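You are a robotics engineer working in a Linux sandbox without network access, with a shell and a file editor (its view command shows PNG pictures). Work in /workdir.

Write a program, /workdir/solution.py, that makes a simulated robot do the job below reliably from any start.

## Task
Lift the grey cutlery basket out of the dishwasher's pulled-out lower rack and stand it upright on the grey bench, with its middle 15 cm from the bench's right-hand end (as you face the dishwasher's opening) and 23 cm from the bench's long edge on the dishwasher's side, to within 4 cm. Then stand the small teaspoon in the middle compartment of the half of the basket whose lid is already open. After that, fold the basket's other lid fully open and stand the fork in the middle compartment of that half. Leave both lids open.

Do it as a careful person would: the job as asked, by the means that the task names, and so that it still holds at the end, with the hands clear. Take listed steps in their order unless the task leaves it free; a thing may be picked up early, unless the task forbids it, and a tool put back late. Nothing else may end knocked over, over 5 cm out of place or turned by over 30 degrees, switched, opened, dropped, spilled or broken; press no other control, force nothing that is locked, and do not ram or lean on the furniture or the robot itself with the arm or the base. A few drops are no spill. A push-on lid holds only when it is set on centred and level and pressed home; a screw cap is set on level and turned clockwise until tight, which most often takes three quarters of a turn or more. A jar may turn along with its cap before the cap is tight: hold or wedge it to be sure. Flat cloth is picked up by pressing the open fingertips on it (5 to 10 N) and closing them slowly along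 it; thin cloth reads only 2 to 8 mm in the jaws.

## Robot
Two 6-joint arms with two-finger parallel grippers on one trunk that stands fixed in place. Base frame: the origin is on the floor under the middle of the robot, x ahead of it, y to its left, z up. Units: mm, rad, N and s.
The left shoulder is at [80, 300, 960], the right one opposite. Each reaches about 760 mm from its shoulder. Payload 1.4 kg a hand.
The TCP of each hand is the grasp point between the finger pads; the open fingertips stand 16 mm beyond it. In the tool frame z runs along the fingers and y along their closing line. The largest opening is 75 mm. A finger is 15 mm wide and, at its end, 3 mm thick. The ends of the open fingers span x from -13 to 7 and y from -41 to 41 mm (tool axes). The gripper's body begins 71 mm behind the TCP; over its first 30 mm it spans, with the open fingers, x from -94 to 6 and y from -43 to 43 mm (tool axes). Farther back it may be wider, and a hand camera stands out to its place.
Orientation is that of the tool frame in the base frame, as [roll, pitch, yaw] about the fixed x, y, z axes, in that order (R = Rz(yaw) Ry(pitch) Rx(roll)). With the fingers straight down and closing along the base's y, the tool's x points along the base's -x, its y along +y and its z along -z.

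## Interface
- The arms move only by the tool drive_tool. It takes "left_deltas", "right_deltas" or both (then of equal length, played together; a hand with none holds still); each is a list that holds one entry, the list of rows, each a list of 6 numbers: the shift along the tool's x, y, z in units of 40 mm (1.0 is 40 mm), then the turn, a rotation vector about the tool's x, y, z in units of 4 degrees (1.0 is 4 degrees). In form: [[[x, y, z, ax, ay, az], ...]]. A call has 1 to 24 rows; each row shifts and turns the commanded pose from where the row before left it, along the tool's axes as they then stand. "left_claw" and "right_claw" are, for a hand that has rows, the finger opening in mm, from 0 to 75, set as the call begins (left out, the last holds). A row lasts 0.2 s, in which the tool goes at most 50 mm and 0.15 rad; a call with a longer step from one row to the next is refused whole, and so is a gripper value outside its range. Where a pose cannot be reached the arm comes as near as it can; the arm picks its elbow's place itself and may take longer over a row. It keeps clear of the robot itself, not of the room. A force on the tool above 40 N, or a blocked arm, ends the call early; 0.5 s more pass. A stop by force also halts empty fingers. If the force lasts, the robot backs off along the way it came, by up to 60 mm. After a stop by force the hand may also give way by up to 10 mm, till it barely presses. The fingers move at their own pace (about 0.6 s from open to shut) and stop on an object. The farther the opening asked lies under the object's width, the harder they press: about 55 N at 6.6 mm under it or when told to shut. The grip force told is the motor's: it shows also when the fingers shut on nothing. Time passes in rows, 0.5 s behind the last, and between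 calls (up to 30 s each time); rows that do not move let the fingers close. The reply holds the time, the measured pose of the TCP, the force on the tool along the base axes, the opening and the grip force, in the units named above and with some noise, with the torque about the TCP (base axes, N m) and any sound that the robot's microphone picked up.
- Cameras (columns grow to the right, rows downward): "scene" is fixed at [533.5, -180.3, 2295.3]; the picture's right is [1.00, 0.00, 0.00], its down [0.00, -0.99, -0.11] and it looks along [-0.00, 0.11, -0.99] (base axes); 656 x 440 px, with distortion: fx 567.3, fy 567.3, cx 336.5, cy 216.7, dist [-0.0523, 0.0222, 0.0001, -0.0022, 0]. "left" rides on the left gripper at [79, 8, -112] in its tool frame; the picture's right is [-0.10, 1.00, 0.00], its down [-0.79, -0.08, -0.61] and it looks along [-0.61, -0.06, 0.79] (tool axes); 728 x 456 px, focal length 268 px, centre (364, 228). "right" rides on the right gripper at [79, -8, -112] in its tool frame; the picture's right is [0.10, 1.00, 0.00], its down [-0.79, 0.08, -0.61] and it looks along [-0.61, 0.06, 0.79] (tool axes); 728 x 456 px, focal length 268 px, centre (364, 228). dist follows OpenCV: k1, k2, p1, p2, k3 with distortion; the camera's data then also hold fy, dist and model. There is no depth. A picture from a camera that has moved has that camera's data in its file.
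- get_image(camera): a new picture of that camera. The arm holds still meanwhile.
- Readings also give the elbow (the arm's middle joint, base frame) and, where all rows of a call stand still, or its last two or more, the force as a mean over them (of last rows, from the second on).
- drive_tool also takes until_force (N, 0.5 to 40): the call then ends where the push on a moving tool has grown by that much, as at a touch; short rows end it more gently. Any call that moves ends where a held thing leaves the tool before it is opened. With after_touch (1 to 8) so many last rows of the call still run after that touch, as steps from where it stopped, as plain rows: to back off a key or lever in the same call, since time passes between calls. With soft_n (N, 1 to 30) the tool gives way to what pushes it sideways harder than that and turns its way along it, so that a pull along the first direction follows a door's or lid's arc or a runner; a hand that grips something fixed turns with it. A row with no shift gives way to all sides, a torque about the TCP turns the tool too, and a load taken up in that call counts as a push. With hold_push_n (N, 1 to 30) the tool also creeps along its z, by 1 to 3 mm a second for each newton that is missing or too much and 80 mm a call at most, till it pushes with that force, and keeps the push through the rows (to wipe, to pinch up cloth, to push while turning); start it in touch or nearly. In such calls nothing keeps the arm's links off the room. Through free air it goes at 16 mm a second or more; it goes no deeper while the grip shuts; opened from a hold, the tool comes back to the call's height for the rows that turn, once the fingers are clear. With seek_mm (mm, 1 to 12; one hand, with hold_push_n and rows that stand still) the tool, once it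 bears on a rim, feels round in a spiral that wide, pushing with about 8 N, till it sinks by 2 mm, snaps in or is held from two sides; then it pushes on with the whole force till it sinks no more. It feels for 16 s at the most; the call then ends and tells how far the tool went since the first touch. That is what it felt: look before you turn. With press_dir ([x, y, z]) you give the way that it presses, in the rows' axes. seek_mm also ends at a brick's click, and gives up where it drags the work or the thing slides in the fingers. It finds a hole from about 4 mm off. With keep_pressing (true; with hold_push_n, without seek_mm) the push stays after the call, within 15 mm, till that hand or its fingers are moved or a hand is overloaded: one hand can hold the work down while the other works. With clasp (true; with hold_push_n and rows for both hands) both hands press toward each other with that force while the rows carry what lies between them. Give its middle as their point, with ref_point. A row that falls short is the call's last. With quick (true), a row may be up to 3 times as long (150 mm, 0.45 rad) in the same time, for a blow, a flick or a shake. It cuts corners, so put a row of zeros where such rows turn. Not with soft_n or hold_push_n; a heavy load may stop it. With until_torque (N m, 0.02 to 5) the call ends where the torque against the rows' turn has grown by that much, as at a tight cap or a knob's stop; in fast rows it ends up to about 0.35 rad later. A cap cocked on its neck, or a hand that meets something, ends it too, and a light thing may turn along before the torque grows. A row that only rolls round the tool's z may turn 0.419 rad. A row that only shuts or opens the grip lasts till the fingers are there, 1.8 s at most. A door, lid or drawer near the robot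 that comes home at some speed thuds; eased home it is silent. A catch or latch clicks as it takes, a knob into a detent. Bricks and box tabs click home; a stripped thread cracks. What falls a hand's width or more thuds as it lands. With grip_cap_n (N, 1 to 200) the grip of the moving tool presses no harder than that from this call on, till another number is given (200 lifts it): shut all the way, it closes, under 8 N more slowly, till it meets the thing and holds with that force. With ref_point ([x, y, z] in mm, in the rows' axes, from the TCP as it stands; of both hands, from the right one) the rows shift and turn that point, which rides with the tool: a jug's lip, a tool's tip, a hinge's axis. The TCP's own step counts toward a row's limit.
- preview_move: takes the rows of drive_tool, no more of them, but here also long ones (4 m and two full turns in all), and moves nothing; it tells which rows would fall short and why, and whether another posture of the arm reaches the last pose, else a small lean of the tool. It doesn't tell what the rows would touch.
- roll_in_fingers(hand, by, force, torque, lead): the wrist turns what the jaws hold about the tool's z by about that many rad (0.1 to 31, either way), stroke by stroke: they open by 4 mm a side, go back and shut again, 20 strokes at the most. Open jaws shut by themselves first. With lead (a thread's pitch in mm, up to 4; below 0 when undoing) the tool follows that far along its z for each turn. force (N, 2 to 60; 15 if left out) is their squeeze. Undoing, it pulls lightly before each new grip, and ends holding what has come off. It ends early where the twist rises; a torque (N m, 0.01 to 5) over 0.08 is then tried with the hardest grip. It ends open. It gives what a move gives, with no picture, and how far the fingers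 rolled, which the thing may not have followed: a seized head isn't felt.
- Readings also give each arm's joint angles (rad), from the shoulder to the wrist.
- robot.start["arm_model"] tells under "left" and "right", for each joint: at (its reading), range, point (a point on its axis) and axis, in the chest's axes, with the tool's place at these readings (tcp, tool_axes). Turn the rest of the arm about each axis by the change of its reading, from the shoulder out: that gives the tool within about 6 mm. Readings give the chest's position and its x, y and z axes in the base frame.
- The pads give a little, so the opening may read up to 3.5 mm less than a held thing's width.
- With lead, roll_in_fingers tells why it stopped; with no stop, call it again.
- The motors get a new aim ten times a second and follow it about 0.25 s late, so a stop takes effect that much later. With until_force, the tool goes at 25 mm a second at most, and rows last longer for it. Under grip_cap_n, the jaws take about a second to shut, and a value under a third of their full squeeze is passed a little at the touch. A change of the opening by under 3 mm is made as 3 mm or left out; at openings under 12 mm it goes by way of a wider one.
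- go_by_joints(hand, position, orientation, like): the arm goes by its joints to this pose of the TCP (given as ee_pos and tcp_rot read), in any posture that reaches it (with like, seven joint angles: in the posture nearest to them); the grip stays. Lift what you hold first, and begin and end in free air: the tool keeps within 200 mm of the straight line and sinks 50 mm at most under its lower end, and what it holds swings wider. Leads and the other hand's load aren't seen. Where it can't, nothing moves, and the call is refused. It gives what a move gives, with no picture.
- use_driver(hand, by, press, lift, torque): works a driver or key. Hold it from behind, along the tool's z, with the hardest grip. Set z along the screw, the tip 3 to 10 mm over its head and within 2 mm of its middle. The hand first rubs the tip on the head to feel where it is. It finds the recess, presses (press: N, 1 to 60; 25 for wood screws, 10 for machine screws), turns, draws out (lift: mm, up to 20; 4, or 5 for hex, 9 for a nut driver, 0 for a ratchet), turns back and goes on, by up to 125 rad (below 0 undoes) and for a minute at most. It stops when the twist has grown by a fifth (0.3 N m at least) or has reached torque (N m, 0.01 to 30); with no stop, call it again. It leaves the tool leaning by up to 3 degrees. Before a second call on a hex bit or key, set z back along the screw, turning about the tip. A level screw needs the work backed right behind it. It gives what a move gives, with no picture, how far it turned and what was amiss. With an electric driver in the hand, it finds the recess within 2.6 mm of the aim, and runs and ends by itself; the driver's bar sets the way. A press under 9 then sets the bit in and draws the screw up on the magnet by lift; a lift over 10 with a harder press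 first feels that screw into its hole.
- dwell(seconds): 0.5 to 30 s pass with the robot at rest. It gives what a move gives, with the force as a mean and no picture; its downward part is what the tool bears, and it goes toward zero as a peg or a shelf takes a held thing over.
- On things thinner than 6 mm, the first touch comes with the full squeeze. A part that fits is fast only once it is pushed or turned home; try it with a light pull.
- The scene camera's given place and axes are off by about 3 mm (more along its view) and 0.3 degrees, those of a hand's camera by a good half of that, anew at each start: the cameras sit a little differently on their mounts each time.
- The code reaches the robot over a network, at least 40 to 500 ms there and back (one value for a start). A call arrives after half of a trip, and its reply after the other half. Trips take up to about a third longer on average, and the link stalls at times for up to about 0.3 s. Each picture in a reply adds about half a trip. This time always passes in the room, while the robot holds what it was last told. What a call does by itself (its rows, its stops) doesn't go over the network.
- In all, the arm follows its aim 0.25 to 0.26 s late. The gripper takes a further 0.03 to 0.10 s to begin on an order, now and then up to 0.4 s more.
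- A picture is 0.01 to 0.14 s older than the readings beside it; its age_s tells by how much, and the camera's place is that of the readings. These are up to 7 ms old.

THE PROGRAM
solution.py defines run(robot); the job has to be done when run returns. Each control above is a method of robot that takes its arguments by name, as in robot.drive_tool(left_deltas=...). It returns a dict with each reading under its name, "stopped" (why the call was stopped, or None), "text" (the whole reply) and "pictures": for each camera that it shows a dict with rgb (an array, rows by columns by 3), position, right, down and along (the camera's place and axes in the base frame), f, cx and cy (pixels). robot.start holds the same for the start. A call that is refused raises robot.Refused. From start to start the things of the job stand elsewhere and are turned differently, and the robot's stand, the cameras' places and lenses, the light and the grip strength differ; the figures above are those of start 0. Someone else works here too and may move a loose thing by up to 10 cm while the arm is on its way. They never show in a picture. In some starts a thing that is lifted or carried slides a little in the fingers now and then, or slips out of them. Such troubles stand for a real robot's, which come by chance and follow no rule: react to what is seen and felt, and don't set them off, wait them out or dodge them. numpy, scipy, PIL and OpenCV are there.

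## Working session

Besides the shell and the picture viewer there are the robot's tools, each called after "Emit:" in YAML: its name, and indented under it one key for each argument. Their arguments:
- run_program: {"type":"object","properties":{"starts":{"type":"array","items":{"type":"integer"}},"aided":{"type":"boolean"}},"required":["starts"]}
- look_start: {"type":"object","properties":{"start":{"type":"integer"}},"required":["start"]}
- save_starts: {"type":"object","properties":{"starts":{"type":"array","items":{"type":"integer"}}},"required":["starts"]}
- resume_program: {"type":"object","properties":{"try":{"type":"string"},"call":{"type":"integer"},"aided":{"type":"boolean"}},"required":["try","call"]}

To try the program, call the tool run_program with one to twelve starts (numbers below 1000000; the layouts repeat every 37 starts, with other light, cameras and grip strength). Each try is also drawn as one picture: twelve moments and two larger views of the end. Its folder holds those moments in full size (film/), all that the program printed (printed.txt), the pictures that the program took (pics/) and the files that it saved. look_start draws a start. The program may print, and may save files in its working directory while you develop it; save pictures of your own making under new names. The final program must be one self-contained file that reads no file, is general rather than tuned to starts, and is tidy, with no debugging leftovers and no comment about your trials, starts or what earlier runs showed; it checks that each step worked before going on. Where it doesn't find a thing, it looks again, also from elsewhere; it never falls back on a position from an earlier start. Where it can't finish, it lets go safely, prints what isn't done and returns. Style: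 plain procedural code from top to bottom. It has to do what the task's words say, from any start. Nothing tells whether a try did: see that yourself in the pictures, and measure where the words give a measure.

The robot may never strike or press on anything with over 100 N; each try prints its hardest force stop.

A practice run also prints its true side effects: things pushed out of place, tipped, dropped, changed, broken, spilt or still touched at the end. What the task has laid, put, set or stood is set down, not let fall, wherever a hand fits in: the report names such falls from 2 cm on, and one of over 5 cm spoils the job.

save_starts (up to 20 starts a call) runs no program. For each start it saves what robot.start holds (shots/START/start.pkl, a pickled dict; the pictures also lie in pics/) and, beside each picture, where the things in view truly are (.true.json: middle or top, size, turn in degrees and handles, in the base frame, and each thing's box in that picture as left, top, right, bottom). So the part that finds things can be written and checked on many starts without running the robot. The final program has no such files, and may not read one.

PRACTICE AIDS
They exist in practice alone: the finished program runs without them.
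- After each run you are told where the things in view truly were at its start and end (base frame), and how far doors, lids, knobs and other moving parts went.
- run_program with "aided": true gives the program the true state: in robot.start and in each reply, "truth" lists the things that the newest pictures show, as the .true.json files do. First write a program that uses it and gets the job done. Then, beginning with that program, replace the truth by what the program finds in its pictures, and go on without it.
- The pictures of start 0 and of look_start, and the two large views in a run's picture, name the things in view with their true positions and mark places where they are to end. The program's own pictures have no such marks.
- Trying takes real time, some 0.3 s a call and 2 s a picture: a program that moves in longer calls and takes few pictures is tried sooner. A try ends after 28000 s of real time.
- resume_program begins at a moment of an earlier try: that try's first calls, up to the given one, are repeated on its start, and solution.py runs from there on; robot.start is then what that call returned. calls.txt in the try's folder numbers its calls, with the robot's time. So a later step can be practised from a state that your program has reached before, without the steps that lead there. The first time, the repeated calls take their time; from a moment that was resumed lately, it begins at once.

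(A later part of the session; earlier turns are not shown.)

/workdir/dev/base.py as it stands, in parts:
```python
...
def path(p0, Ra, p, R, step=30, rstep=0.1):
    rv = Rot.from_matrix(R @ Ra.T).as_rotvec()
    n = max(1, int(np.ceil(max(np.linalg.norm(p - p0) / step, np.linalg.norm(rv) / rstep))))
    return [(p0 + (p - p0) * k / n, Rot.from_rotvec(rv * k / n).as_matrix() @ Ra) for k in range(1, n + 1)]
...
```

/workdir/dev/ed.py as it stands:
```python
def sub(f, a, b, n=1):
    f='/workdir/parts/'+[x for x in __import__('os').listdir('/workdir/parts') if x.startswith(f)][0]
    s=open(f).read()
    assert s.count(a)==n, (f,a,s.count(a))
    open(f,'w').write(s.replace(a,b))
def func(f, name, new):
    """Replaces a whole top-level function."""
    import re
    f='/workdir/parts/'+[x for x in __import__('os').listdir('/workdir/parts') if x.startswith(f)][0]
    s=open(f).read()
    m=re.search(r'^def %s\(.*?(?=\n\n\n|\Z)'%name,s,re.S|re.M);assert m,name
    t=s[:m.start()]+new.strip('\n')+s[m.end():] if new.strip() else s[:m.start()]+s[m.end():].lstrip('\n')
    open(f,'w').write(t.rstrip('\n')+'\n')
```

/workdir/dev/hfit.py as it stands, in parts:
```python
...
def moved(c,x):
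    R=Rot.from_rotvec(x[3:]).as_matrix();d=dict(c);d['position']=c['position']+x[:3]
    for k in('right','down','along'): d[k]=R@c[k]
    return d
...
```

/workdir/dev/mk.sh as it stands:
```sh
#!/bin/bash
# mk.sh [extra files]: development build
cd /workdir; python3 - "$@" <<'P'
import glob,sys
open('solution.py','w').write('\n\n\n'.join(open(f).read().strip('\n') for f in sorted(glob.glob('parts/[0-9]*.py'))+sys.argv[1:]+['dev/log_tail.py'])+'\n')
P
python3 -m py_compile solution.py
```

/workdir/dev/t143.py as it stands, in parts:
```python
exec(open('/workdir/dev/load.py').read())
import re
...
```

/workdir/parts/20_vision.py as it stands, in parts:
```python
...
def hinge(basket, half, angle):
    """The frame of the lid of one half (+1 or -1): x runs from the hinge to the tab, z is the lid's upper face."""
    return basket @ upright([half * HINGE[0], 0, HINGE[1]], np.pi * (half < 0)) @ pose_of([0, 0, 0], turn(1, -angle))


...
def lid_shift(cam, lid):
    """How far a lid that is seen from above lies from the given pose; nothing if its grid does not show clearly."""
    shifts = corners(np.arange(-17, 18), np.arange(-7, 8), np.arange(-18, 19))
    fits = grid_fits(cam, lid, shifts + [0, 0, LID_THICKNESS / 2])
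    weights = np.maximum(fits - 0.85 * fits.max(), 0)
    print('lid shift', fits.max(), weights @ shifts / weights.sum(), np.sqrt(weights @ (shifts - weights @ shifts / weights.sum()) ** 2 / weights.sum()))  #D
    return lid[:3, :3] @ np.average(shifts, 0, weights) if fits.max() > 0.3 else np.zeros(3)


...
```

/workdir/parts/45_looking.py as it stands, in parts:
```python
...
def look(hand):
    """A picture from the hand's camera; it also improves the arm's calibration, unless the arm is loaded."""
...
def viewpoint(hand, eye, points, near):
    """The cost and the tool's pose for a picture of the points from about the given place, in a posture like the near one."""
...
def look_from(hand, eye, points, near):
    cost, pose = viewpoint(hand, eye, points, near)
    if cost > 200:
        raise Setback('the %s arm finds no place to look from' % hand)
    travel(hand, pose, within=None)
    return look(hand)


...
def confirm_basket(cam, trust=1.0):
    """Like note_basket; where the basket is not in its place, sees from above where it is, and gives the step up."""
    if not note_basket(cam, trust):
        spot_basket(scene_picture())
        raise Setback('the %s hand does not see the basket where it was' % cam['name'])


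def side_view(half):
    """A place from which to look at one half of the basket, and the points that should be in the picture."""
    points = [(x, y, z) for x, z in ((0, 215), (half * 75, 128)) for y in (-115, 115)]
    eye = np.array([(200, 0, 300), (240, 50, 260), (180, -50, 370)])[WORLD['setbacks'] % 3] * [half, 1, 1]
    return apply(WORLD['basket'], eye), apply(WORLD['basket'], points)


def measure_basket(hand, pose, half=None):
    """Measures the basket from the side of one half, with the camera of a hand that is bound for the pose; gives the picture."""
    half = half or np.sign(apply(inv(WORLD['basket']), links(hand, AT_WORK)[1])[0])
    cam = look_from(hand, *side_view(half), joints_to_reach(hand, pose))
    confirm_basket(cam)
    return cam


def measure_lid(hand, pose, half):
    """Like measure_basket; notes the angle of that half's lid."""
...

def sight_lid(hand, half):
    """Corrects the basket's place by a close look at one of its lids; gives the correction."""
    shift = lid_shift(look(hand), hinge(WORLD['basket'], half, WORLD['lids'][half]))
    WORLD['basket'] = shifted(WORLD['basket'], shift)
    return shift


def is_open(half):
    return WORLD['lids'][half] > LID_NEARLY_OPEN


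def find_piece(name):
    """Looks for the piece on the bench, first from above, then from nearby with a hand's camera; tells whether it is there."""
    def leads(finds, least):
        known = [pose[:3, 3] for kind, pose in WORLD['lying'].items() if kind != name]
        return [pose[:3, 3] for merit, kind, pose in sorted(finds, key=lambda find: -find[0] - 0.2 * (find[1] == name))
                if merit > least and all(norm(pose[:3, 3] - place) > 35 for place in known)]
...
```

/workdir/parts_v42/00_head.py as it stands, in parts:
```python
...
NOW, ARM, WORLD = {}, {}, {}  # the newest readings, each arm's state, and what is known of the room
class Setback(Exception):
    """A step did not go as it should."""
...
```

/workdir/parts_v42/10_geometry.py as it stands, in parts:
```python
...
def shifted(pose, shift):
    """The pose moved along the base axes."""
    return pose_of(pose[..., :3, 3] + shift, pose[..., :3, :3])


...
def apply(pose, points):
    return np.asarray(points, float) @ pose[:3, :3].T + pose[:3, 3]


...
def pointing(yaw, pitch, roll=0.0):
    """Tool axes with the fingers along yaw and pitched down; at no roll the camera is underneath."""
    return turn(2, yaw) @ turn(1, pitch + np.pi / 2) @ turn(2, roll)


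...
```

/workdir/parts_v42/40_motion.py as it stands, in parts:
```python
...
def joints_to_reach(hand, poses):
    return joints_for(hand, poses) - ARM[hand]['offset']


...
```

```bash
cd /workdir && cat parts/50_basket* parts/55_lids*
```

```text
# ---------------------------------------------------------------- the basket

def basket_goal():
    return apply(WORLD['bench'], [150, 230, 0])


def bar_grips():
    """Tool poses in the basket's frame that pinch the bar from above and below, coming over the shut lid."""
    skew, roll = combinations(np.arange(-60, 61, 5) * DEG, [np.pi / 2, -np.pi / 2])
    grips = backed(pose_of([0, 0, BAR_MIDDLE], pointing(np.pi + skew, 0, roll)), 4)
    balls = hand_balls(45)[16:]
    gaps = box_distance(obstacles(None, skip=('bar',)), apply_each(WORLD['basket'] @ grips, balls[:, :3])) - balls[:, 3]
    if gaps.min(1).max() < 3:
        raise Setback('the handle of the basket cannot be reached')
    return grips[gaps.min(1) >= 3]


def top_grips():
    """Tool poses in the basket's frame that pinch the sides of the bar from above, beside the lids' tabs."""
    y, slope, roll = combinations([-35, 35], np.arange(50, 131, 10) * DEG, [0, np.pi])
    return pose_of(np.c_[0 * y, y, 205 + 0 * y], pointing(np.pi / 2, slope, roll)) @ pose_of(-FINGERTIP)


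def top_marks(stands):
    """Marks for holding the basket from above, by stand, hand and grip."""
    poses = (stands[:, None] @ top_grips()).reshape(-1, 4, 4)
    ways = np.stack([poses, backed(poses, 50)], 1)
    marks = np.stack([ease(hand, ways, around_basket(hand), 50).reshape(len(stands), -1) for hand in SIDE], 1)
    return np.minimum(marks, 30) - 15 * np.abs(top_grips()[:, 1, 2])


def leaning(stands, lean):
    return stands @ pose_of([0, 0, 0], turn(1, -lean))


def righting(stands):
    """How the handle moves when a basket that leans in these poses comes down flat."""
    return (turn(2, heading(stands[..., :3, 0].T).T) - stands[..., :3, :3]) @ [81, 0, BAR_MIDDLE]


def hold_marks(stands, grips, leans=LEANS):
    """Marks for holding the basket where it stands, by stand, hand, grip and how far it leans away from the hand."""
    leant = leaning(stands[:, None, None], leans)
    poses = leant @ grips[:, None]
    ways = np.stack([shifted(backed(poses, DRAW_BACK), righting(leant)), poses, shifted(poses, [0, 0, 170])], 3).reshape(-1, 3, 4, 4)
    marks = np.stack([ease(hand, ways, around_basket(hand), 45).reshape(len(stands), len(grips), -1) for hand in SIDE], 1)
    return np.minimum(marks, 30) - 6 * np.abs(grips[:, None, 1, 2]) - 60 * leans


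def stands_at_goal():
    """For each way the basket may face, its roomiest pose at the goal, and that room."""
    yaws = heading(WORLD['washer'][:, 0]) + np.arange(0, 360, 5) * DEG
    yaw, dx, dy = combinations(yaws, np.arange(-30, 31, 4), np.arange(-30, 31, 4))
    stands = upright(basket_goal() + np.c_[dx, dy, 0 * dx], yaw)
    room = np.minimum(room_to_stand('basket', stands), 1.2 * (36 - np.hypot(dx, dy))).reshape(len(yaws), -1)
    return stands.reshape(len(yaws), -1, 4, 4)[range(len(yaws)), room.argmax(1)], room.max(1)


def prospects(stand):
    """A mark for how well the rest of the job can be done with the basket standing so."""
    marks = [supposing({'basket': stand}, plan_lid, half)[0] for half in (1, -1) if not is_open(half)]
    for name in set(CUTLERY) - set(WORLD['standing']):
        ways = [supposing({'basket': stand, 'lids': BOTH_OPEN}, plan_standing, hand, name, end_grips(name)[0]) for hand in SIDE]
        marks.append(2.5 * max(mark for mark, _ in ways))
    return min(marks, default=30)


def plan_stand():
    """The basket's pose at the goal that leaves the most room for setting it down and for the rest of the job."""
    grips = bar_grips()
    stands, room = stands_at_goal()
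    here, there = hold_marks(WORLD['basket'][None], grips, LEANS[:1]), hold_marks(stands, grips)
    worth = np.minimum(room, np.maximum(np.minimum(here, there).max((1, 2, 3)), 0) + 10)
    judged = []
    while worth.argmax() not in judged:
        judged.append(worth.argmax())
        worth[judged[-1]] = min(worth.max(), prospects(stands[judged[-1]]))
    print('stand', stands[worth.argmax()][:3, 3], heading(stands[worth.argmax()][:, 0]) / DEG, 'worth', worth.max(), room[worth.argmax()], len(judged))  #D
    return stands[worth.argmax()]


def level_way(hand, start, stand, grip):
    """Tool poses that carry the basket level from the start to above the stand on the roomiest of many bows, or None."""
    ways = bows(start, shifted(stand @ grip, [0, 0, start[2, 3] - BENCH_TOP - BAR_MIDDLE]), 400, [105, 105, 45, 0.6])
    marks = ease(hand, ways[:, ::-3], around_basket(hand), 14, carried('basket', shifted(grip, [0, 0, SAG])))
    return ways[np.argmax(np.minimum(marks, 35) - np.linspace(0, 8, len(ways)))] if marks.max() > 4 else None


def plan_carry():
    """The hand, the grip and the basket's pose for setting it down: at its stand, or where it can be taken on from above."""
    grips, direct = bar_grips(), WORLD['stand'][None]
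    here = hold_marks(WORLD['basket'][None], grips, LEANS[:1])
    x, y, yaw = combinations(np.arange(100, 520, 40), np.arange(130, 620, 40), np.arange(0, 360, 20) * DEG)
    others = WORLD['bench'] @ upright(np.c_[x, y, 0 * x], yaw)
    others = others[supposing({'lying': {}}, room_to_stand, 'basket', others) > 20]
    onward = np.minimum(top_marks(others), top_marks(direct)).max((1, 2))
    for stands, most in ((direct, np.array([30])), (others, onward)):
        marks = np.minimum(np.minimum(here, hold_marks(stands, grips)), most[:, None, None, None])
        cost = np.array([apart(stand, WORLD['stand'], 150) / 10 for stand in stands]) + 40 * (room_to_stand('basket', stands) < 14)
        worth = marks - cost[:, None, None, None] - 1000 * (marks < 0)
        for place in zip(*np.unravel_index(np.argsort(-worth, axis=None)[:12], marks.shape)):
            hand, grip, stand = list(SIDE)[place[1]], grips[place[2]], leaning(stands[place[0]], LEANS[place[3]])
            if marks[place] > 0 and level_way(hand, shifted(WORLD['basket'] @ grip, [0, 0, LIFT]), stand, grip) is not None:
                print('carry', hand, grip[:3, 2] * 57, grip[2, 1], LEANS[place[3]] / DEG, stand[:3, 3], heading(stand[:, 0]) / DEG, marks[place])  #D
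                return hand, grip, stand
    raise Setback('there is no way to bring the basket to its place')


def take_basket(hand, grip):
    """Grips the basket by its handle and lifts it."""
    park(other(hand))
    measure_lid(hand, WORLD['basket'] @ grip, 1)
    if WORLD['lids'][1] > LID_OPEN / 2:
        raise Setback('a lid stands in the way of the handle')
    travel(hand, backed(WORLD['basket'] @ grip, 45), claw=45)
    sight_lid(hand, 1)
    glide(hand, backed(WORLD['basket'] @ grip, 25), within=1.5)
    glide(hand, WORLD['basket'] @ grip, step=10, within=1.5)
    take_hold(hand, 'basket', grip)
    glide(hand, shifted(tool_aimed(hand), [0, 0, LIFT]), step=12, within=None)
    show(hand, 'lifted')  #D
    check_grip(hand, 'basket')


def sight_held_basket(hand):
    """Sees from above where the basket hangs, and notes that as the hand's grip on it."""
    check_grip(hand, 'basket')
    held = held_pose(hand)
    seen = fit_basket(scene_picture(), held, [15, 15, 2, 0.01, 0.01, 0.1])
    if seen is not None:
        miss = (seen - held)[:3] @ [0, 0, BAR_MIDDLE, 1] * [1, 1, 0]
        print('held miss', miss, (heading(seen[:, 0]) - heading(held[:, 0])) / DEG)  #D
        twist = turn(2, heading(seen[:, 0]) - heading(held[:, 0]))
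        note_hold(hand, 'basket', inv(pose_of(held[:3, 3] + miss, twist @ held[:3, :3])) @ tool_now(hand))


def set_basket_down(hand, stand):
    """Carries the basket to the stand, lowers it there and draws the hand back."""
    way = level_way(hand, tool_aimed(hand), stand, ARM[hand]['grip'])
    if way is None:
        raise Setback('there is no room to carry the basket')
    glide(hand, way, step=20, within=None)
    for height in (205, 190, 130, 75, 30):
        sag = lag(hand)
        glide(hand, shifted(stand @ ARM[hand]['grip'], [0, 0, height - sag]), step=15, within=None)
        show(hand, 'foot miss %s' % (held_pose(hand) - stand)[:3, 3])  #D
        if lag(hand) > max(sag, 0) + 12:
            raise Setback('the basket meets something on its way down')
        if height in (205, 130):
            sight_held_basket(hand)
    sink_to_touch(hand, 100, firmly=1.5)
    show(hand, 'touch')  #D
    if held_pose(hand)[2, 3] > BENCH_TOP + 35:
        raise Setback('the basket rests on something other than the bench')
    WORLD['basket'] = upright(stand[:3, 3], heading(stand[:, 0]))
    glide(hand, shifted(tool_aimed(hand), righting(stand)), step=4, within=None)
    show(hand, 'righted')  #D
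    let_go(hand, 36)
    show(hand, 'let go')  #D
    glide(hand, backed(tool_aimed(hand), DRAW_BACK), step=12, within=None)


def plan_shift():
    """The hand, the top grip and the basket's poses for bringing it low over the bench to its stand, or part of the way.

    The last stretch only skims the bench. The farther the basket is carried, the more room it needs where it is set down.
    """
    spread = min(apart(WORLD['basket'], WORLD['stand'], 150) / 200, 1) * np.array([70, 70, 0, 0.4])
    ways, plans = bows(WORLD['basket'], WORLD['stand'], 500, spread), []
    steps = np.arange(ways.shape[1])
    hops, needed = np.interp(steps[::-1], [4, 7], [SKIM, HOP])[:, None] * [0, 0, 1], np.interp(steps, [5, 9], [-3, 15])
    room = room_to_stand('basket', shifted(ways, hops).reshape(-1, 4, 4)).reshape(len(ways), -1)
    roomy = np.minimum(room, 20).mean(1) + np.minimum(room.min(1), 20) - np.linspace(0, 6, len(ways))
    for k in np.argsort(-roomy)[:8]:
        so_far = np.minimum.accumulate(top_marks(np.concatenate([[WORLD['basket']], ways[k]])))[1:]
        marks = np.minimum(so_far, 100 * (room_to_stand('basket', ways[k]) - needed)[:, None, None])
        worth = marks + whim(marks.shape) + roomy[k] + 25 * steps[:, None, None] - 2000 * (marks < 0)
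        last, side, grip = np.unravel_index(worth.argmax(), worth.shape)
        plans.append((worth.max(), marks[last, side, grip], list(SIDE)[side], top_grips()[grip], shifted(ways[k], hops)[:last + 1]))
    _, mark, hand, grip, way = max(plans, key=lambda plan: plan[0])
    print('shift', len(way), len(ways[0]), mark, hand, apply(grip, FINGERTIP), grip[:3, 2], 'room', room.min(1).max(), way[-1][:3, 3])  #D
    if mark < 0:
        raise Setback('there is no way to bring the basket to its place')
    return hand, grip, way


def shift_basket():
    """Takes the basket by its handle from above and brings it toward its stand."""
    hand, grip, way = plan_shift()
    from_above = WORLD['basket']
    measure_basket(hand, backed(from_above @ grip, 45))
    travel(hand, backed(WORLD['basket'] @ grip, 50), claw=50)
    sight_lid(hand, 1)
    way, floor = shifted(way, (WORLD['basket'] - from_above)[:3, 3]), WORLD['basket'][2, 3]
    stand = shifted(way[-1], [0, 0, floor - way[-1][2, 3]])
    glide(hand, backed(WORLD['basket'] @ grip, 28), step=12, within=1.5)
    glide(hand, WORLD['basket'] @ grip, step=8, within=None)
    show(hand, 'at bar')  #D
    if lag(hand) > 7:
        raise Setback('the %s hand does not come round the handle' % hand)
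    take_hold(hand, 'basket', grip)
    show(hand, 'holds')  #D
    glide(hand, shifted(tool_aimed(hand), [0, 0, way[0][2, 3] - floor]), step=8)
    show(hand, 'hop')  #D
    for part in np.array_split(way, 1 + len(way) // 6):
        glide(hand, part @ grip, step=12, within=None)
        show(hand, 'carried')  #D
        if apart(tool_aimed(hand), tool_now(hand), 100) > 20:
            raise Setback('the basket meets something on its way')
        settle(hand, 3)
    check_grip(hand, 'basket')
    glide(hand, shifted(stand @ grip, [0, 0, SKIM]), step=8, within=None)
    sink_to_touch(hand, 60, firmly=1.5)
    show(hand, 'touch %.1f' % (held_pose(hand)[2, 3] - floor))  #D
    if held_pose(hand)[2, 3] > floor + 10 + 0.6 * len(way):
        raise Setback('the basket rests on something other than the bench')
    WORLD['basket'] = stand
    let_go(hand, 45)
    glide(hand, backed(tool_aimed(hand), 50), step=12, within=None)


def stands_well():
    """Whether the basket is near enough to its goal, and either as planned or so that the rest of the job is easy."""
    off = norm((WORLD['basket'][:3, 3] - basket_goal())[:2])
    as_planned = apart(WORLD['basket'], WORLD['stand'], 110) < 15 + 5 * WORLD['setbacks']
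    return off < 35 and as_planned or off < 29 and prospects(WORLD['basket']) > 18


def place_basket():
    """Sees to it that the basket stands at its goal."""
    for _ in range(6):
        find_basket()
        print('basket off by', (WORLD['basket'][:3, 3] - basket_goal()))  #D
        if WORLD['basket'][2, 3] > BENCH_TOP + 40:
            WORLD['stand'] = supposing({'lying': {}}, plan_stand)
            if WORLD['setbacks']:
                find_missing_pieces()
            hand, grip, stand = plan_carry()
            for name in list(WORLD['lying']):
                make_room(name, upright(stand[:3, 3], heading(stand[:, 0])))
            take_basket(hand, grip)
            set_basket_down(hand, stand)
        elif stands_well():
            return
        else:
            shift_basket()
    raise Setback('the basket does not stand at its place')
# ---------------------------------------------------------------- the lids

def plan_sweep(hand, half):
    """The mark and the tool poses of the best way for the hand's shut fingers to come under the lid's tab and sweep it open."""
    basket, start = WORLD['basket'], WORLD['lids'][half]
    tips = [apply(hinge(basket, half, start), [[TAB_END + 22, 0, -26], [TAB_END - 6, 0, -25], [TAB_END - 6, 0, 8]])]
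    tips += [apply(hinge(basket, half, angle), [[LID_WIDTH + 1, 0, 0]]) for angle in np.linspace(min(start + 0.3, LID_OPEN), LID_OPEN, 6)]
    tips += [apply(hinge(basket, half, LID_OPEN), [[TAB_END, 0, -45]])]
    around, close = around_basket(hand), supposing({'lids': BOTH_OPEN}, obstacles, hand)

    def rate(tries, _):
        skew, pitch, roll = tries.T
        rot = basket[:3, :3] @ pointing(np.pi * (half > 0) + skew, pitch, roll)
        ways = pose_of(np.vstack(tips) - (rot @ FINGERTIP)[:, None], rot[:, None])
        marks = ease(hand, ways[:, [0, 1, 5, -2, -1]], around, 0)
        able = marks > -15
        if able.any():
            marks[able] = np.minimum(marks[able], 4 * ease(hand, ways[able][:, [1, 3, 5, -2]], close, 0, tips=False))
        worth = np.minimum(marks, 30) - 30 * pitch - 8 * np.maximum(np.cos(roll), 0) - 15 * np.abs(skew) + 10 * np.minimum(marks - 8, 0)
        return worth, marks - 4 * np.abs(skew) - 100 * (marks < 0), ways

    return search(rate, [-1.25, 0, -3.5], [1.25, 0.6, 3.5], [0.12, 0.08, 0.2], 2000, 4)


def plan_lid(half):
    """The mark, the tool poses and the hand for opening the lid."""
    return max(((*plan_sweep(hand, half), hand) for hand in SIDE), key=lambda option: option[0])


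def sweep_lid(half):
    """Measures the lid, and sweeps it open; the last picture is taken from just in front of its tab."""
    _, way, hand = plan_lid(half)
    measure_lid(hand, way[0], half)
    if is_open(half):
        return
    mark, way = plan_sweep(hand, half)
    print('lid plan', mark, hand, (inv(WORLD['basket']) @ way[0])[:3, 2] * 57, way[0][2, 0])  #D
    if mark < -20:
        raise Setback('the lid is out of reach')
    set_claw(hand, 0)
    travel(hand, way[0], within=1.5)
    way = shifted(way, sight_lid(hand, half))
    glide(hand, way[1], step=8, within=1.5)
    glide(hand, way[2:-1], step=6, within=None)
    show(hand, 'swept')  #D
    WORLD['lids'][half] = LID_OPEN
    glide(hand, way[-1], step=12, within=None)


def open_lid(half):
    """Sees to it that the lid of the half stands fully open."""
    for _ in range(6):
        place_basket()
        if is_open(half):
            (_, pose), hand = min(((viewpoint(hand, *side_view(half), AT_WORK), hand) for hand in SIDE), key=lambda option: option[0][0])
            measure_lid(hand, pose, half)
            if is_open(half):
                return
        else:
            sweep_lid(half)
    raise Setback('the lid is not fully open')
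```

```bash
cd /workdir && cat parts/60_cutlery* parts/90_run* dev/log_tail.py
```

```text
# ---------------------------------------------------------------- the cutlery

def piece_grips(places, slopes):
    """Tool poses in a lying piece's frame, with the fingertips and nothing else on the bench at places along it.

    The fingers point toward the head and down by the slopes.
    """
    place, slope, roll = combinations(places, np.array(slopes) * DEG, [np.pi, 0])
    grips = pose_of(np.c_[place, 0 * place, 7 * np.abs(np.cos(slope))], pointing(0 * slope, slope, roll)) @ pose_of(-FINGERTIP)
    balls = hand_balls(0)[16:]
    return grips[(apply_each(grips, balls[:, :3])[..., 2] - balls[:, 3] - 0.08 * norm(balls[:, :3] - FINGERTIP, axis=1)).min(1) > 0]


def end_grips(name):
    """Grips near the handle's end, from which the piece can be lowered into the basket."""
    return piece_grips(END_GRIPS[name], [56, 48, 64, 74])


def relay_grips(name):
    """Grips for laying the piece elsewhere."""
    return piece_grips(RELAY_GRIPS[name], [48, 56, 64, 74, 82, 90, 98, 106, 116, 124, 132])


def head_of(name):
    return CUTLERY[name][-1] * [1, 0, 1]


def pick_marks(hand, name, places, grips):
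    """Marks for taking or laying the piece at each place with each grip; at a pinch the fingers may push the other piece aside."""
    poses, skip = (places[:, None] @ grips).reshape(-1, 4, 4), CUTLERY if WORLD['setbacks'] > 3 else [name]
    return ease(hand, raised(poses, (-12, 40, 90)), obstacles(hand, skip=('bench', *skip)), 50).reshape(len(places), -1)


def poised(name, poses):
    """Tool poses from which the piece goes into the basket: over its half's rim, well away from lid and handle."""
    return shifted(poses, WORLD['basket'][:3, :3] @ [25 * HALF[name], 0, 150])


def plan_standing(hand, name, grip, rounds=3, slack=0):
    """The mark and the tool's pose in the basket's frame at which the piece, so gripped, stands best in its compartment.

    A try tells how the piece leans and is turned, and where its head is.
    The head is aimed at the outer part of the compartment, because it tends to droop inward in the fingers.
    It counts against a pose if the hand's camera does not see the piece or the basket's handle on the way.
    With slack, for a basket that stands close to the robot, the piece may lean more and its head may stay higher.
    """
    boxes, load = obstacles(hand, skip=('bench',)), carried(name, grip)

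    def rate(tries, first):
        rot = spin(tries[:, :3] * [1, 1, 0]) @ turn(2, tries[:, 2]) @ turn(1, np.pi / 2)
        poses = WORLD['basket'] @ pose_of(tries[:, 3:] * [HALF[name], 1, 1] - rot @ head_of(name), rot) @ grip
        ways = poses[:, None] if first else np.concatenate([raised(poses, range(0, 126, 25)), poised(name, poses[:, None])], 1)
        marks = ease(hand, ways, boxes, 24, load) - 5 * ~handle_in_view(hand, poised(name, poses)) - 3 * (grip[2, 0] < 0)
        twist = norm(spin_vector(poses[:, :3, :3] @ tool_aimed(hand)[:3, :3].T), axis=1) if ARM[hand]['holds'] else 0
        return marks - 10 * np.square(tries[:, :2]).sum(1) + 0.15 * tries[:, 3] - 0.2 * tries[:, 5] - rounds / 2 * twist, marks, poses

    low = np.array([-0.35, -0.35, -3.5, 46, -10, 7]) - slack * np.array([0.08, 0, 0, 0, 3, 0])
    high = np.array([0.35, 0.35, 3.5, 58, 10, 17]) + slack * np.array([0.08, 0, 0, 0, 3, 8])
    mark, pose = search(rate, low, high, [0.08, 0.08, 0.25, 4, 5, 3], 2500 + 5000 * slack, rounds)
    return mark, inv(WORLD['basket']) @ pose


def standing_options(name):
    """(mark, hand, grip) for the ways to stand the piece in the basket that are about as good as the best, which is first."""
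    options = [(plan_standing(hand, name, grip)[0], hand, grip) for hand in SIDE for grip in end_grips(name)]
    options.sort(key=lambda option: -option[0])
    return [option for option in options if option[0] > min(options[0][0] - 1.5, 9)]


def sight_held_piece(hand):
    """Looks how the piece sits in the hand, and notes that if it shows clearly; gives the picture."""
    name, grip = ARM[hand]['holds'], ARM[hand]['grip']
    check_grip(hand, name)
    cam = look(hand)
    tool = cam['pose'] @ inv(ARM[hand]['mount'])
    pose, strength = track_piece(cam, name, tool @ inv(grip), apply(grip, FINGERTIP), [7, 1.5, 0.5, 0.01, 0.004, 0.025])
    change = inv(tool @ inv(grip)) @ pose  #D
    print('in hand', round(float(strength), 2), change[:3, 3], spin_vector(change[:3, :3]) / DEG)  #D
    if strength > 0.4:
        note_hold(hand, name, inv(pose) @ tool)
    return cam


def pick_up(hand, name, hold, skew=np.eye(4)):
    """Takes the piece from the bench."""
    park(other(hand))
    lying, grip = WORLD['lying'][name], skew @ hold
    over = shifted(lying @ grip, [0, 0, 70])
    set_claw(hand, 75)
    cam = look_from(hand, (over @ ARM[hand]['mount'])[:3, 3], apply(lying, CUTLERY[name][[0, -1]] * [1.1, 0, 1]), joints_to_reach(hand, over))
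    finds = [pose for merit, kind, pose in find_cutlery(cam, lying[:3, 3], 130, 7) if kind == name and merit > 0.22]
    if not finds:
        del WORLD['lying'][name]
        raise Setback('the %s is not where it was' % name)
    WORLD['lying'][name] = lying = finds[0]
    print(name, 'seen', lying[:3, 3], heading(lying[:, 0]) / DEG)  #D
    if pick_marks(hand, name, lying[None], grip[None]).max() < 0:
        raise Setback('the %s cannot be taken that way' % name)
    travel(hand, shifted(lying @ grip, [0, 0, 45]), claw=50)
    glide(hand, shifted(lying @ grip, [0, 0, 24]), step=12, within=1.5)
    lying, strength = track_piece(look(hand), name, WORLD['lying'].pop(name), np.zeros(3), [4, 3, 1.5, 1e-3, 1e-3, 0.03])
    print(name, 'tracked', lying[:3, 3], heading(lying[:, 0]) / DEG, strength)  #D
    if strength < 0.06:
        raise Setback('the %s is not where it was' % name)
    glide(hand, shifted(lying @ grip, [0, 0, 14]), step=12, within=1.5)
    sink_to_touch(hand, 48, BENCH_TOP + grip[2, 3])
    show(hand, 'touch')  #D
    take_hold(hand, name, hold)
    print('sits', (inv(lying) @ tool_now(hand))[:3, 3], grip[:3, 3], NOW[hand + '_opening'])  #D
    glide(hand, shifted(tool_aimed(hand), [0, 0, 80]), step=12)
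    check_grip(hand, name, fresh=True)
    sight_held_piece(hand)


def lay_down(hand, place):
    name, pose = ARM[hand]['holds'], place @ ARM[hand]['grip']
    travel(hand, shifted(pose, [0, 0, 60]))
    glide(hand, shifted(pose, [0, 0, 22]), step=12)
    check_grip(hand, name)
    sink_to_touch(hand, 60, pose[2, 3])
    let_go(hand, 40)
    WORLD['lying'][name] = place
    glide(hand, shifted(tool_aimed(hand), [0, 0, 70]), step=15, within=None)


def taking_marks(hand, name):
    """For each relay grip, the best mark for taking the piece where it lies, and the skew at which the hand comes for it.

    The closing fingers turn the piece by that skew and may roll it over, so a skew never gets a good mark.
    """
    lying, grips, angles = WORLD['lying'][name], relay_grips(name), np.arange(-45, 46, 15)[:, None]
    tips = (grips @ pose_of(FINGERTIP))[:, :3, 3]
    skews = upright(tips, angles * DEG) @ pose_of(-tips)
    marks = pick_marks(hand, name, lying[None], (skews @ grips).reshape(-1, 4, 4)).reshape(len(angles), -1)
    room = room_to_stand(name, lying @ skews.reshape(-1, 4, 4)).reshape(marks.shape)
    marks = np.minimum(marks, np.where(angles, 11, 36)) - 0.1 * np.abs(angles) - np.maximum(min(room_to_stand(name, lying[None])[0], 5) - room, 0)
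    return marks.max(0), skews[marks.argmax(0), range(len(grips))]


def best_relay(name, places, ready):
    """The mark, hand, grip, skew and place for laying the piece at one of the places; ready marks each for what follows."""
    lying, grips, plans = WORLD['lying'][name], relay_grips(name), []
    awkward = 8 * np.abs(grips[:, 0, 2]) + 3 * ((grips @ pose_of(FINGERTIP))[:, 0, 3] > -40) + whim(len(grips))
    for hand in SIDE:
        taking, skews = taking_marks(hand, name)
        laying = np.minimum(pick_marks(hand, name, places, grips), 36)
        marks = np.minimum(np.minimum(taking, laying), ready[:, None])
        worth = marks + 0.3 * (taking + laying) + 0.7 * np.minimum(ready, 50)[:, None] - awkward - 100 * (marks < 3)
        place, grip = np.unravel_index(np.argmax(worth - 0.02 * norm(places[:, None, :3, 3] - lying[:3, 3], axis=2)), worth.shape)
        plans.append((marks[place, grip], hand, grips[grip], skews[grip], places[place]))
    return max(plans, key=lambda plan: plan[0])


def free_places(name, step, turn_step):
    """Poses on the bench with room for the piece."""
    x, y, yaw = combinations(np.arange(60, 480, step), np.arange(60, 700, step), np.arange(0, 360, turn_step) * DEG)
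    places = WORLD['bench'] @ upright(np.c_[x, y, 0 * x], yaw)
    return places[room_to_stand(name, places) > 36]


def ready_places(name, options):
    """The places from which one of the options takes the piece most easily, and their marks."""
    places = free_places(name, 15, 5)
    marks = np.max([pick_marks(hand, name, places, grip[None])[:, 0] for _, hand, grip in options[:3]], 0)
    best = np.argsort(-marks)[:150]
    return places[best], marks[best]


def plan_relay(name, places, ready):
    """Like best_relay; where no grip will do for that, for a place on the way."""
    direct = best_relay(name, places, ready)
    if direct[0] > min(10, 0.5 * ready.max()):
        return direct
    midway, grips = free_places(name, 60, 30), relay_grips(name)
    onward = [np.minimum(pick_marks(hand, name, midway, grips), np.minimum(pick_marks(hand, name, places, grips), ready[:, None]).max(0))
              for hand in SIDE]
    return max(direct, best_relay(name, midway, np.max(onward, (0, 2)) - 4), key=lambda plan: plan[0])


def make_room(name, first_stand):
    """Lays the piece elsewhere if the basket would be set down on it, or would make it hard to take."""
    later = {'basket': WORLD['stand'], 'lids': BOTH_OPEN, 'standing': {'teaspoon': -1} if name == 'fork' else {}}
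    feet, balls = (inv([first_stand, WORLD['stand']]), np.array([(81, 113, 30)] * 2)), balls_of(name)[:, :3]
    room = box_distance(feet, apply(WORLD['lying'][name], balls)).min()
    now = max(taking_marks(hand, name)[0].max() for hand in SIDE)
    then = max(supposing(later, taking_marks, hand, name)[0].max() for hand in SIDE)
    print('room for', name, now, then, room)  #D
    if room < 12 or then < min(now - 5, 18):
        places = supposing(later, free_places, name, 60, 30)
        ready = np.max([supposing(later, pick_marks, hand, name, places, relay_grips(name)) for hand in SIDE], (0, 2))
        free = np.minimum(room_to_stand(name, places), box_distance(feet, apply_each(places, balls)).min(1))
        mark, hand, grip, skew, place = best_relay(name, places, np.minimum(ready, free) - 10)
        print('early relay', name, mark, hand, place[:3, 3], heading(place[:, 0]) / DEG, grip[:3, 2], heading(skew[:, 0]) / DEG)  #D
        if mark > (0 if room < 12 else then):
            pick_up(hand, name, grip, skew)
            lay_down(hand, place)
        elif room < 0:
            raise Setback('the %s lies where the basket is to stand' % name)


def poise_piece(hand):
    """Brings the held piece over its compartment; gives the tool's pose in the basket's frame at which it will stand there."""
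    name = ARM[hand]['holds']
    within_basket = plan_standing(hand, name, ARM[hand]['grip'])[1]
    measure_basket(hand, poised(name, WORLD['basket'] @ within_basket))
    check_grip(hand, name)
    travel(hand, poised(name, WORLD['basket'] @ within_basket))
    cam = sight_held_piece(hand)
    if handle_in_view(hand, tool_now(hand)[None])[0]:
        confirm_basket(cam, 0.5)
    for slack in range(3):
        mark, within_basket = plan_standing(hand, name, ARM[hand]['grip'], 6, slack)
        print('standing', mark, within_basket[:3, 3], slack)  #D
        if mark > 4:
            break
    if mark < -3:
        raise Setback('the %s does not fit in as it is held' % name)
    if apart(poised(name, WORLD['basket'] @ within_basket), tool_aimed(hand), 100) > 25:
        travel(hand, poised(name, WORLD['basket'] @ within_basket), within=None)
    glide(hand, shifted(WORLD['basket'] @ within_basket, [0, 0, 135]), step=12)
    if handle_in_view(hand, tool_now(hand)[None])[0]:
        note_basket(look(hand), 0.5)
    return within_basket


def foot_in_basket(hand):
    return apply(inv(WORLD['basket']) @ held_pose(hand), head_of(ARM[hand]['holds']))


def lower_piece(hand, pose):
    """Lowers the held piece, head first, to the floor of its compartment, or nearly so where the arm goes no deeper."""
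    name, highest = ARM[hand]['holds'], 26
    try:
        for height in (125, 90, 50, 15):
            glide(hand, shifted(pose, [0, 0, height]), step=10, within=1.5 if height > 50 else None)
            show(hand, 'foot %s' % foot_in_basket(hand))  #D
            if lag(hand) > 12:
                raise Setback('the %s meets something on its way in' % name)
        rest = foot_in_basket(hand)[2] - 8
        sink_to_touch(hand, rest + 42, tool_now(hand)[2, 3] - rest)
    except OutOfReach:
        highest = 38 + WORLD['setbacks']
    show(hand, 'touch %s %s' % (foot_in_basket(hand), highest))  #D
    x, y, z = foot_in_basket(hand)
    if abs(x - 41 * HALF[name]) > 38 or abs(y) > 28 or not -12 < z < highest:
        raise Setback('the %s is not on the floor of its compartment' % name)


def put_in_basket(hand):
    """Stands the held piece in its compartment; if it slips out while its head is still above the walls, it is looked for."""
    name = ARM[hand]['holds']
    within_basket = poise_piece(hand)
    pose = WORLD['basket'] @ within_basket
    check_grip(hand, name)
    try:
        lower_piece(hand, pose)
    except Setback:
        if NOW[hand + '_opening'] > EMPTY and 'left the tool' not in str(NOW['stopped']):
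            raise
        print('The %s slipped out of the fingers on its way into the compartment.' % name)
        show(hand, 'slipped %s' % foot_in_basket(hand))  #D
    inside = foot_in_basket(hand)[2] < 80
    let_go(hand, 24)
    glide(hand, shifted(pose, [0, 0, 125]), step=10, within=None)
    if inside or not find_piece(name):
        WORLD['standing'][name] = HALF[name]


def stand_piece(name):
    """Sees to it that the piece stands in the middle compartment of its half."""
    relaid = False
    for _ in range(4):
        if name in WORLD['standing']:
            return
        find_missing_pieces()
        if name not in WORLD['lying']:
            raise Setback('the %s is not to be seen on the bench' % name)
        place_basket()
        options = standing_options(name)
        marks = np.minimum([pick_marks(hand, name, WORLD['lying'][name][None], grip[None]).max() for _, hand, grip in options], 30)
        print(name, 'options', ' '.join('%.0f%s%.0f/%.0f%s' % (m, h[0], np.arcsin(-g[2, 2]) / DEG, apply(g, FINGERTIP)[0], 'u' if g[2, 0] < 0 else '') for m, h, g in options), np.array(marks))  #D
        able = marks > (3 if relaid else 12)
        if able.any():
            _, hand, grip = options[np.argmax(marks + 2 * np.array([option[0] for option in options]) + whim(len(options)) + 100 * able)]
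            pick_up(hand, name, grip)
            put_in_basket(hand)
        else:
            mark, hand, grip, skew, place = plan_relay(name, *ready_places(name, options))
            print('relay', name, mark, hand, place[:3, 3], heading(place[:, 0]) / DEG, grip[:3, 2], heading(skew[:, 0]) / DEG)  #D
            if mark < 0:
                del WORLD['lying'][name]
                raise Setback('the %s is out of reach' % name)
            pick_up(hand, name, grip, skew)
            lay_down(hand, place)
            relaid = True
    raise Setback('the %s is not in the basket' % name)
# ---------------------------------------------------------------- the job

def get_bearings():
    """Surveys the room, calibrates both arms, and notes where the cutlery lies."""
    survey()
    for hand in SIDE:
        look(hand)
    find_missing_pieces()


def check_the_end():
    """Makes sure that the lids are still open and the basket in its place."""
    for half in (1, -1):
        open_lid(half)
    place_basket()


def recover():
    for hand in SIDE:
        for _ in range(3):
            try:
                come_free(hand)
                break
            except Exception as trouble:
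                print('While coming free:', trouble)


def attempt(step, *args):
    """Runs a step, and after a setback again; tells whether it was done."""
    for setbacks in range(10):
        WORLD['setbacks'] = setbacks
        try:
            if any(arm['holds'] for arm in ARM.values()):
                raise Setback('a hand is not free')
            step(*args)
            return True
        except Exception as trouble:
            print('Setback:', trouble)
            _note(trouble)  #D
            recover()
    return False


def run(robot):
    NOW.update(robot.start)
    WORLD.update(robot=robot, aside=0, lying={}, standing={}, lids={1: 0, -1: LID_OPEN})
    for hand in SIDE:
        mount = inv(read_pose(hand)) @ camera_of(robot.start, hand)['pose']
        ARM[hand] = {'offset': np.zeros(6), 'sightings': [], 'mount': mount, 'claw': 75, 'holds': None, 'load': NO_LOAD, 'trail': []}
        rest_where_it_is(hand)
    steps = [('find the dishwasher, the basket and the bench', get_bearings),
             ('stand the basket on the bench', place_basket),
             ('see that the first lid is open', open_lid, -1),
             ('stand the teaspoon in the basket', stand_piece, 'teaspoon'),
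             ('open the second lid', open_lid, 1),
             ('stand the fork in the basket', stand_piece, 'fork'),
             ('check the result', check_the_end)]
    while steps and attempt(*steps[0][1:]):
        steps.pop(0)
    for hand in SIDE:
        attempt(park, hand)
    print('Not done: ' + '; '.join(step[0] for step in steps) if steps else 'Done.')


# ---- development only
import pickle as _pickle, traceback as _tb
np.set_printoptions(precision=1, suppress=True, linewidth=170)
_LOG = []
class _Spy:
    def __init__(s, robot): s.r = robot; s.start = robot.start; s.Refused = robot.Refused; s.n = 0
    def __getattr__(s, name):
        def call(**k):
            if name == 'get_image' and sum(e['call'] == name for e in _LOG) > 120: raise KeyError('too many pictures')
            r = getattr(s.r, name)(**k); s.n += 1
            import copy, sys
            f = sys._getframe(1); where = []
            while f and f.f_code.co_name != 'run': where.append(f.f_code.co_name); f = f.f_back
            _LOG.append(dict(n=s.n, call=name, args=k, reply=r, now={a: b for a, b in NOW.items() if a not in ('pictures', 'truth')}, arm=copy.deepcopy(ARM), world=copy.deepcopy({a: b for a, b in WORLD.items() if a != 'robot'}), where=where[::-1]))
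            return r
        return call
def show(hand, tag=''):
    T, A = tool_now(hand), tool_aimed(hand)
    print(len(_LOG), tag, hand[0], 't', NOW['t'], 'p', T[:3, 3], 'err', T[:3, 3] - A[:3, 3], spin_vector(T[:3, :3] @ A[:3, :3].T) / DEG, 'F', NOW[hand + '_force'], 'open', NOW[hand + '_opening'])
_SEEN = []
def _note(trouble):
    print('   at call', len(_LOG), 't', NOW['t'], [f.name for f in _tb.extract_tb(trouble.__traceback__)][1:])
    _SEEN.append(str(trouble)[:32])
    if not isinstance(trouble, (Setback, WORLD['robot'].Refused)) or _SEEN.count(_SEEN[-1]) >= 5: raise trouble
_run = run
def run(robot):
    try: _run(_Spy(robot))
    except Exception: print(_tb.format_exc())
    finally: _pickle.dump((robot.start, _LOG), open('log.pkl', 'wb'))
```

```bash
cd /workdir && cp -r parts parts_v43 && python3 - <<'P'
import sys;sys.path.insert(0,'/workdir/dev')
from ed import *
sub('50',"pointing(np.pi + skew, 0, roll)), 4)","pointing(np.pi + skew, 0, roll)), 6)")
sub('20','''    """How far a lid that is seen from above lies from the given pose; nothing if its grid does not show clearly."""''','''    """How far a lid that is seen from above lies from the given pose; None if its grid does not show clearly."""''')
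sub('20',"if fits.max() > 0.3 else np.zeros(3)","if fits.max() > 0.3 else None")
func('45','sight_lid','''
def sight_lid(hand, half):
    """Corrects the basket's place by a close look at one of its lids; gives the correction.

    A lid that should be in plain view and is not means that the basket may have been moved.
    """
    cam, lid = look(hand), hinge(WORLD['basket'], half, WORLD['lids'][half])
    shift = lid_shift(cam, lid)
    print('eye over lid', apply(inv(lid), cam['pose'][:3, 3]))  #D
    if shift is None:
        if apply(inv(lid), cam['pose'][:3, 3])[2] > 40 and WORLD['setbacks'] < 2:
            raise Setback('the lid is not where it was')
        shift = np.zeros(3)
    WORLD['basket'] = shifted(WORLD['basket'], shift)
    return shift
''')
func('45','measure_basket','''
def measure_basket(hand, pose, half=None):
    """Measures the basket from the side of one half, with the camera of a hand that is bound for the pose; gives the picture."""
    near = joints_to_reach(hand, pose)
    half = half or min((1, -1), key=lambda side: viewpoint(hand, *side_view(side), near)[0])
    cam = look_from(hand, *side_view(half), near)
    confirm_basket(cam)
    return cam
''')
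P
dev/mk.sh && python3 -c "
for s in range(3000,3040): print(s, s%37, end=' | ')"
```

```text
3000 3 | 3001 4 | 3002 5 | 3003 6 | 3004 7 | 3005 8 | 3006 9 | 3007 10 | 3008 11 | 3009 12 | 3010 13 | 3011 14 | 3012 15 | 3013 16 | 3014 17 | 3015 18 | 3016 19 | 3017 20 | 3018 21 | 3019 22 | 3020 23 | 3021 24 | 3022 25 | 3023 26 | 3024 27 | 3025 28 | 3026 29 | 3027 30 | 3028 31 | 3029 32 | 3030 33 | 3031 34 | 3032 35 | 3033 36 | 3034 0 | 3035 1 | 3036 2 | 3037 3 | 3038 4 | 3039 5 | 
```

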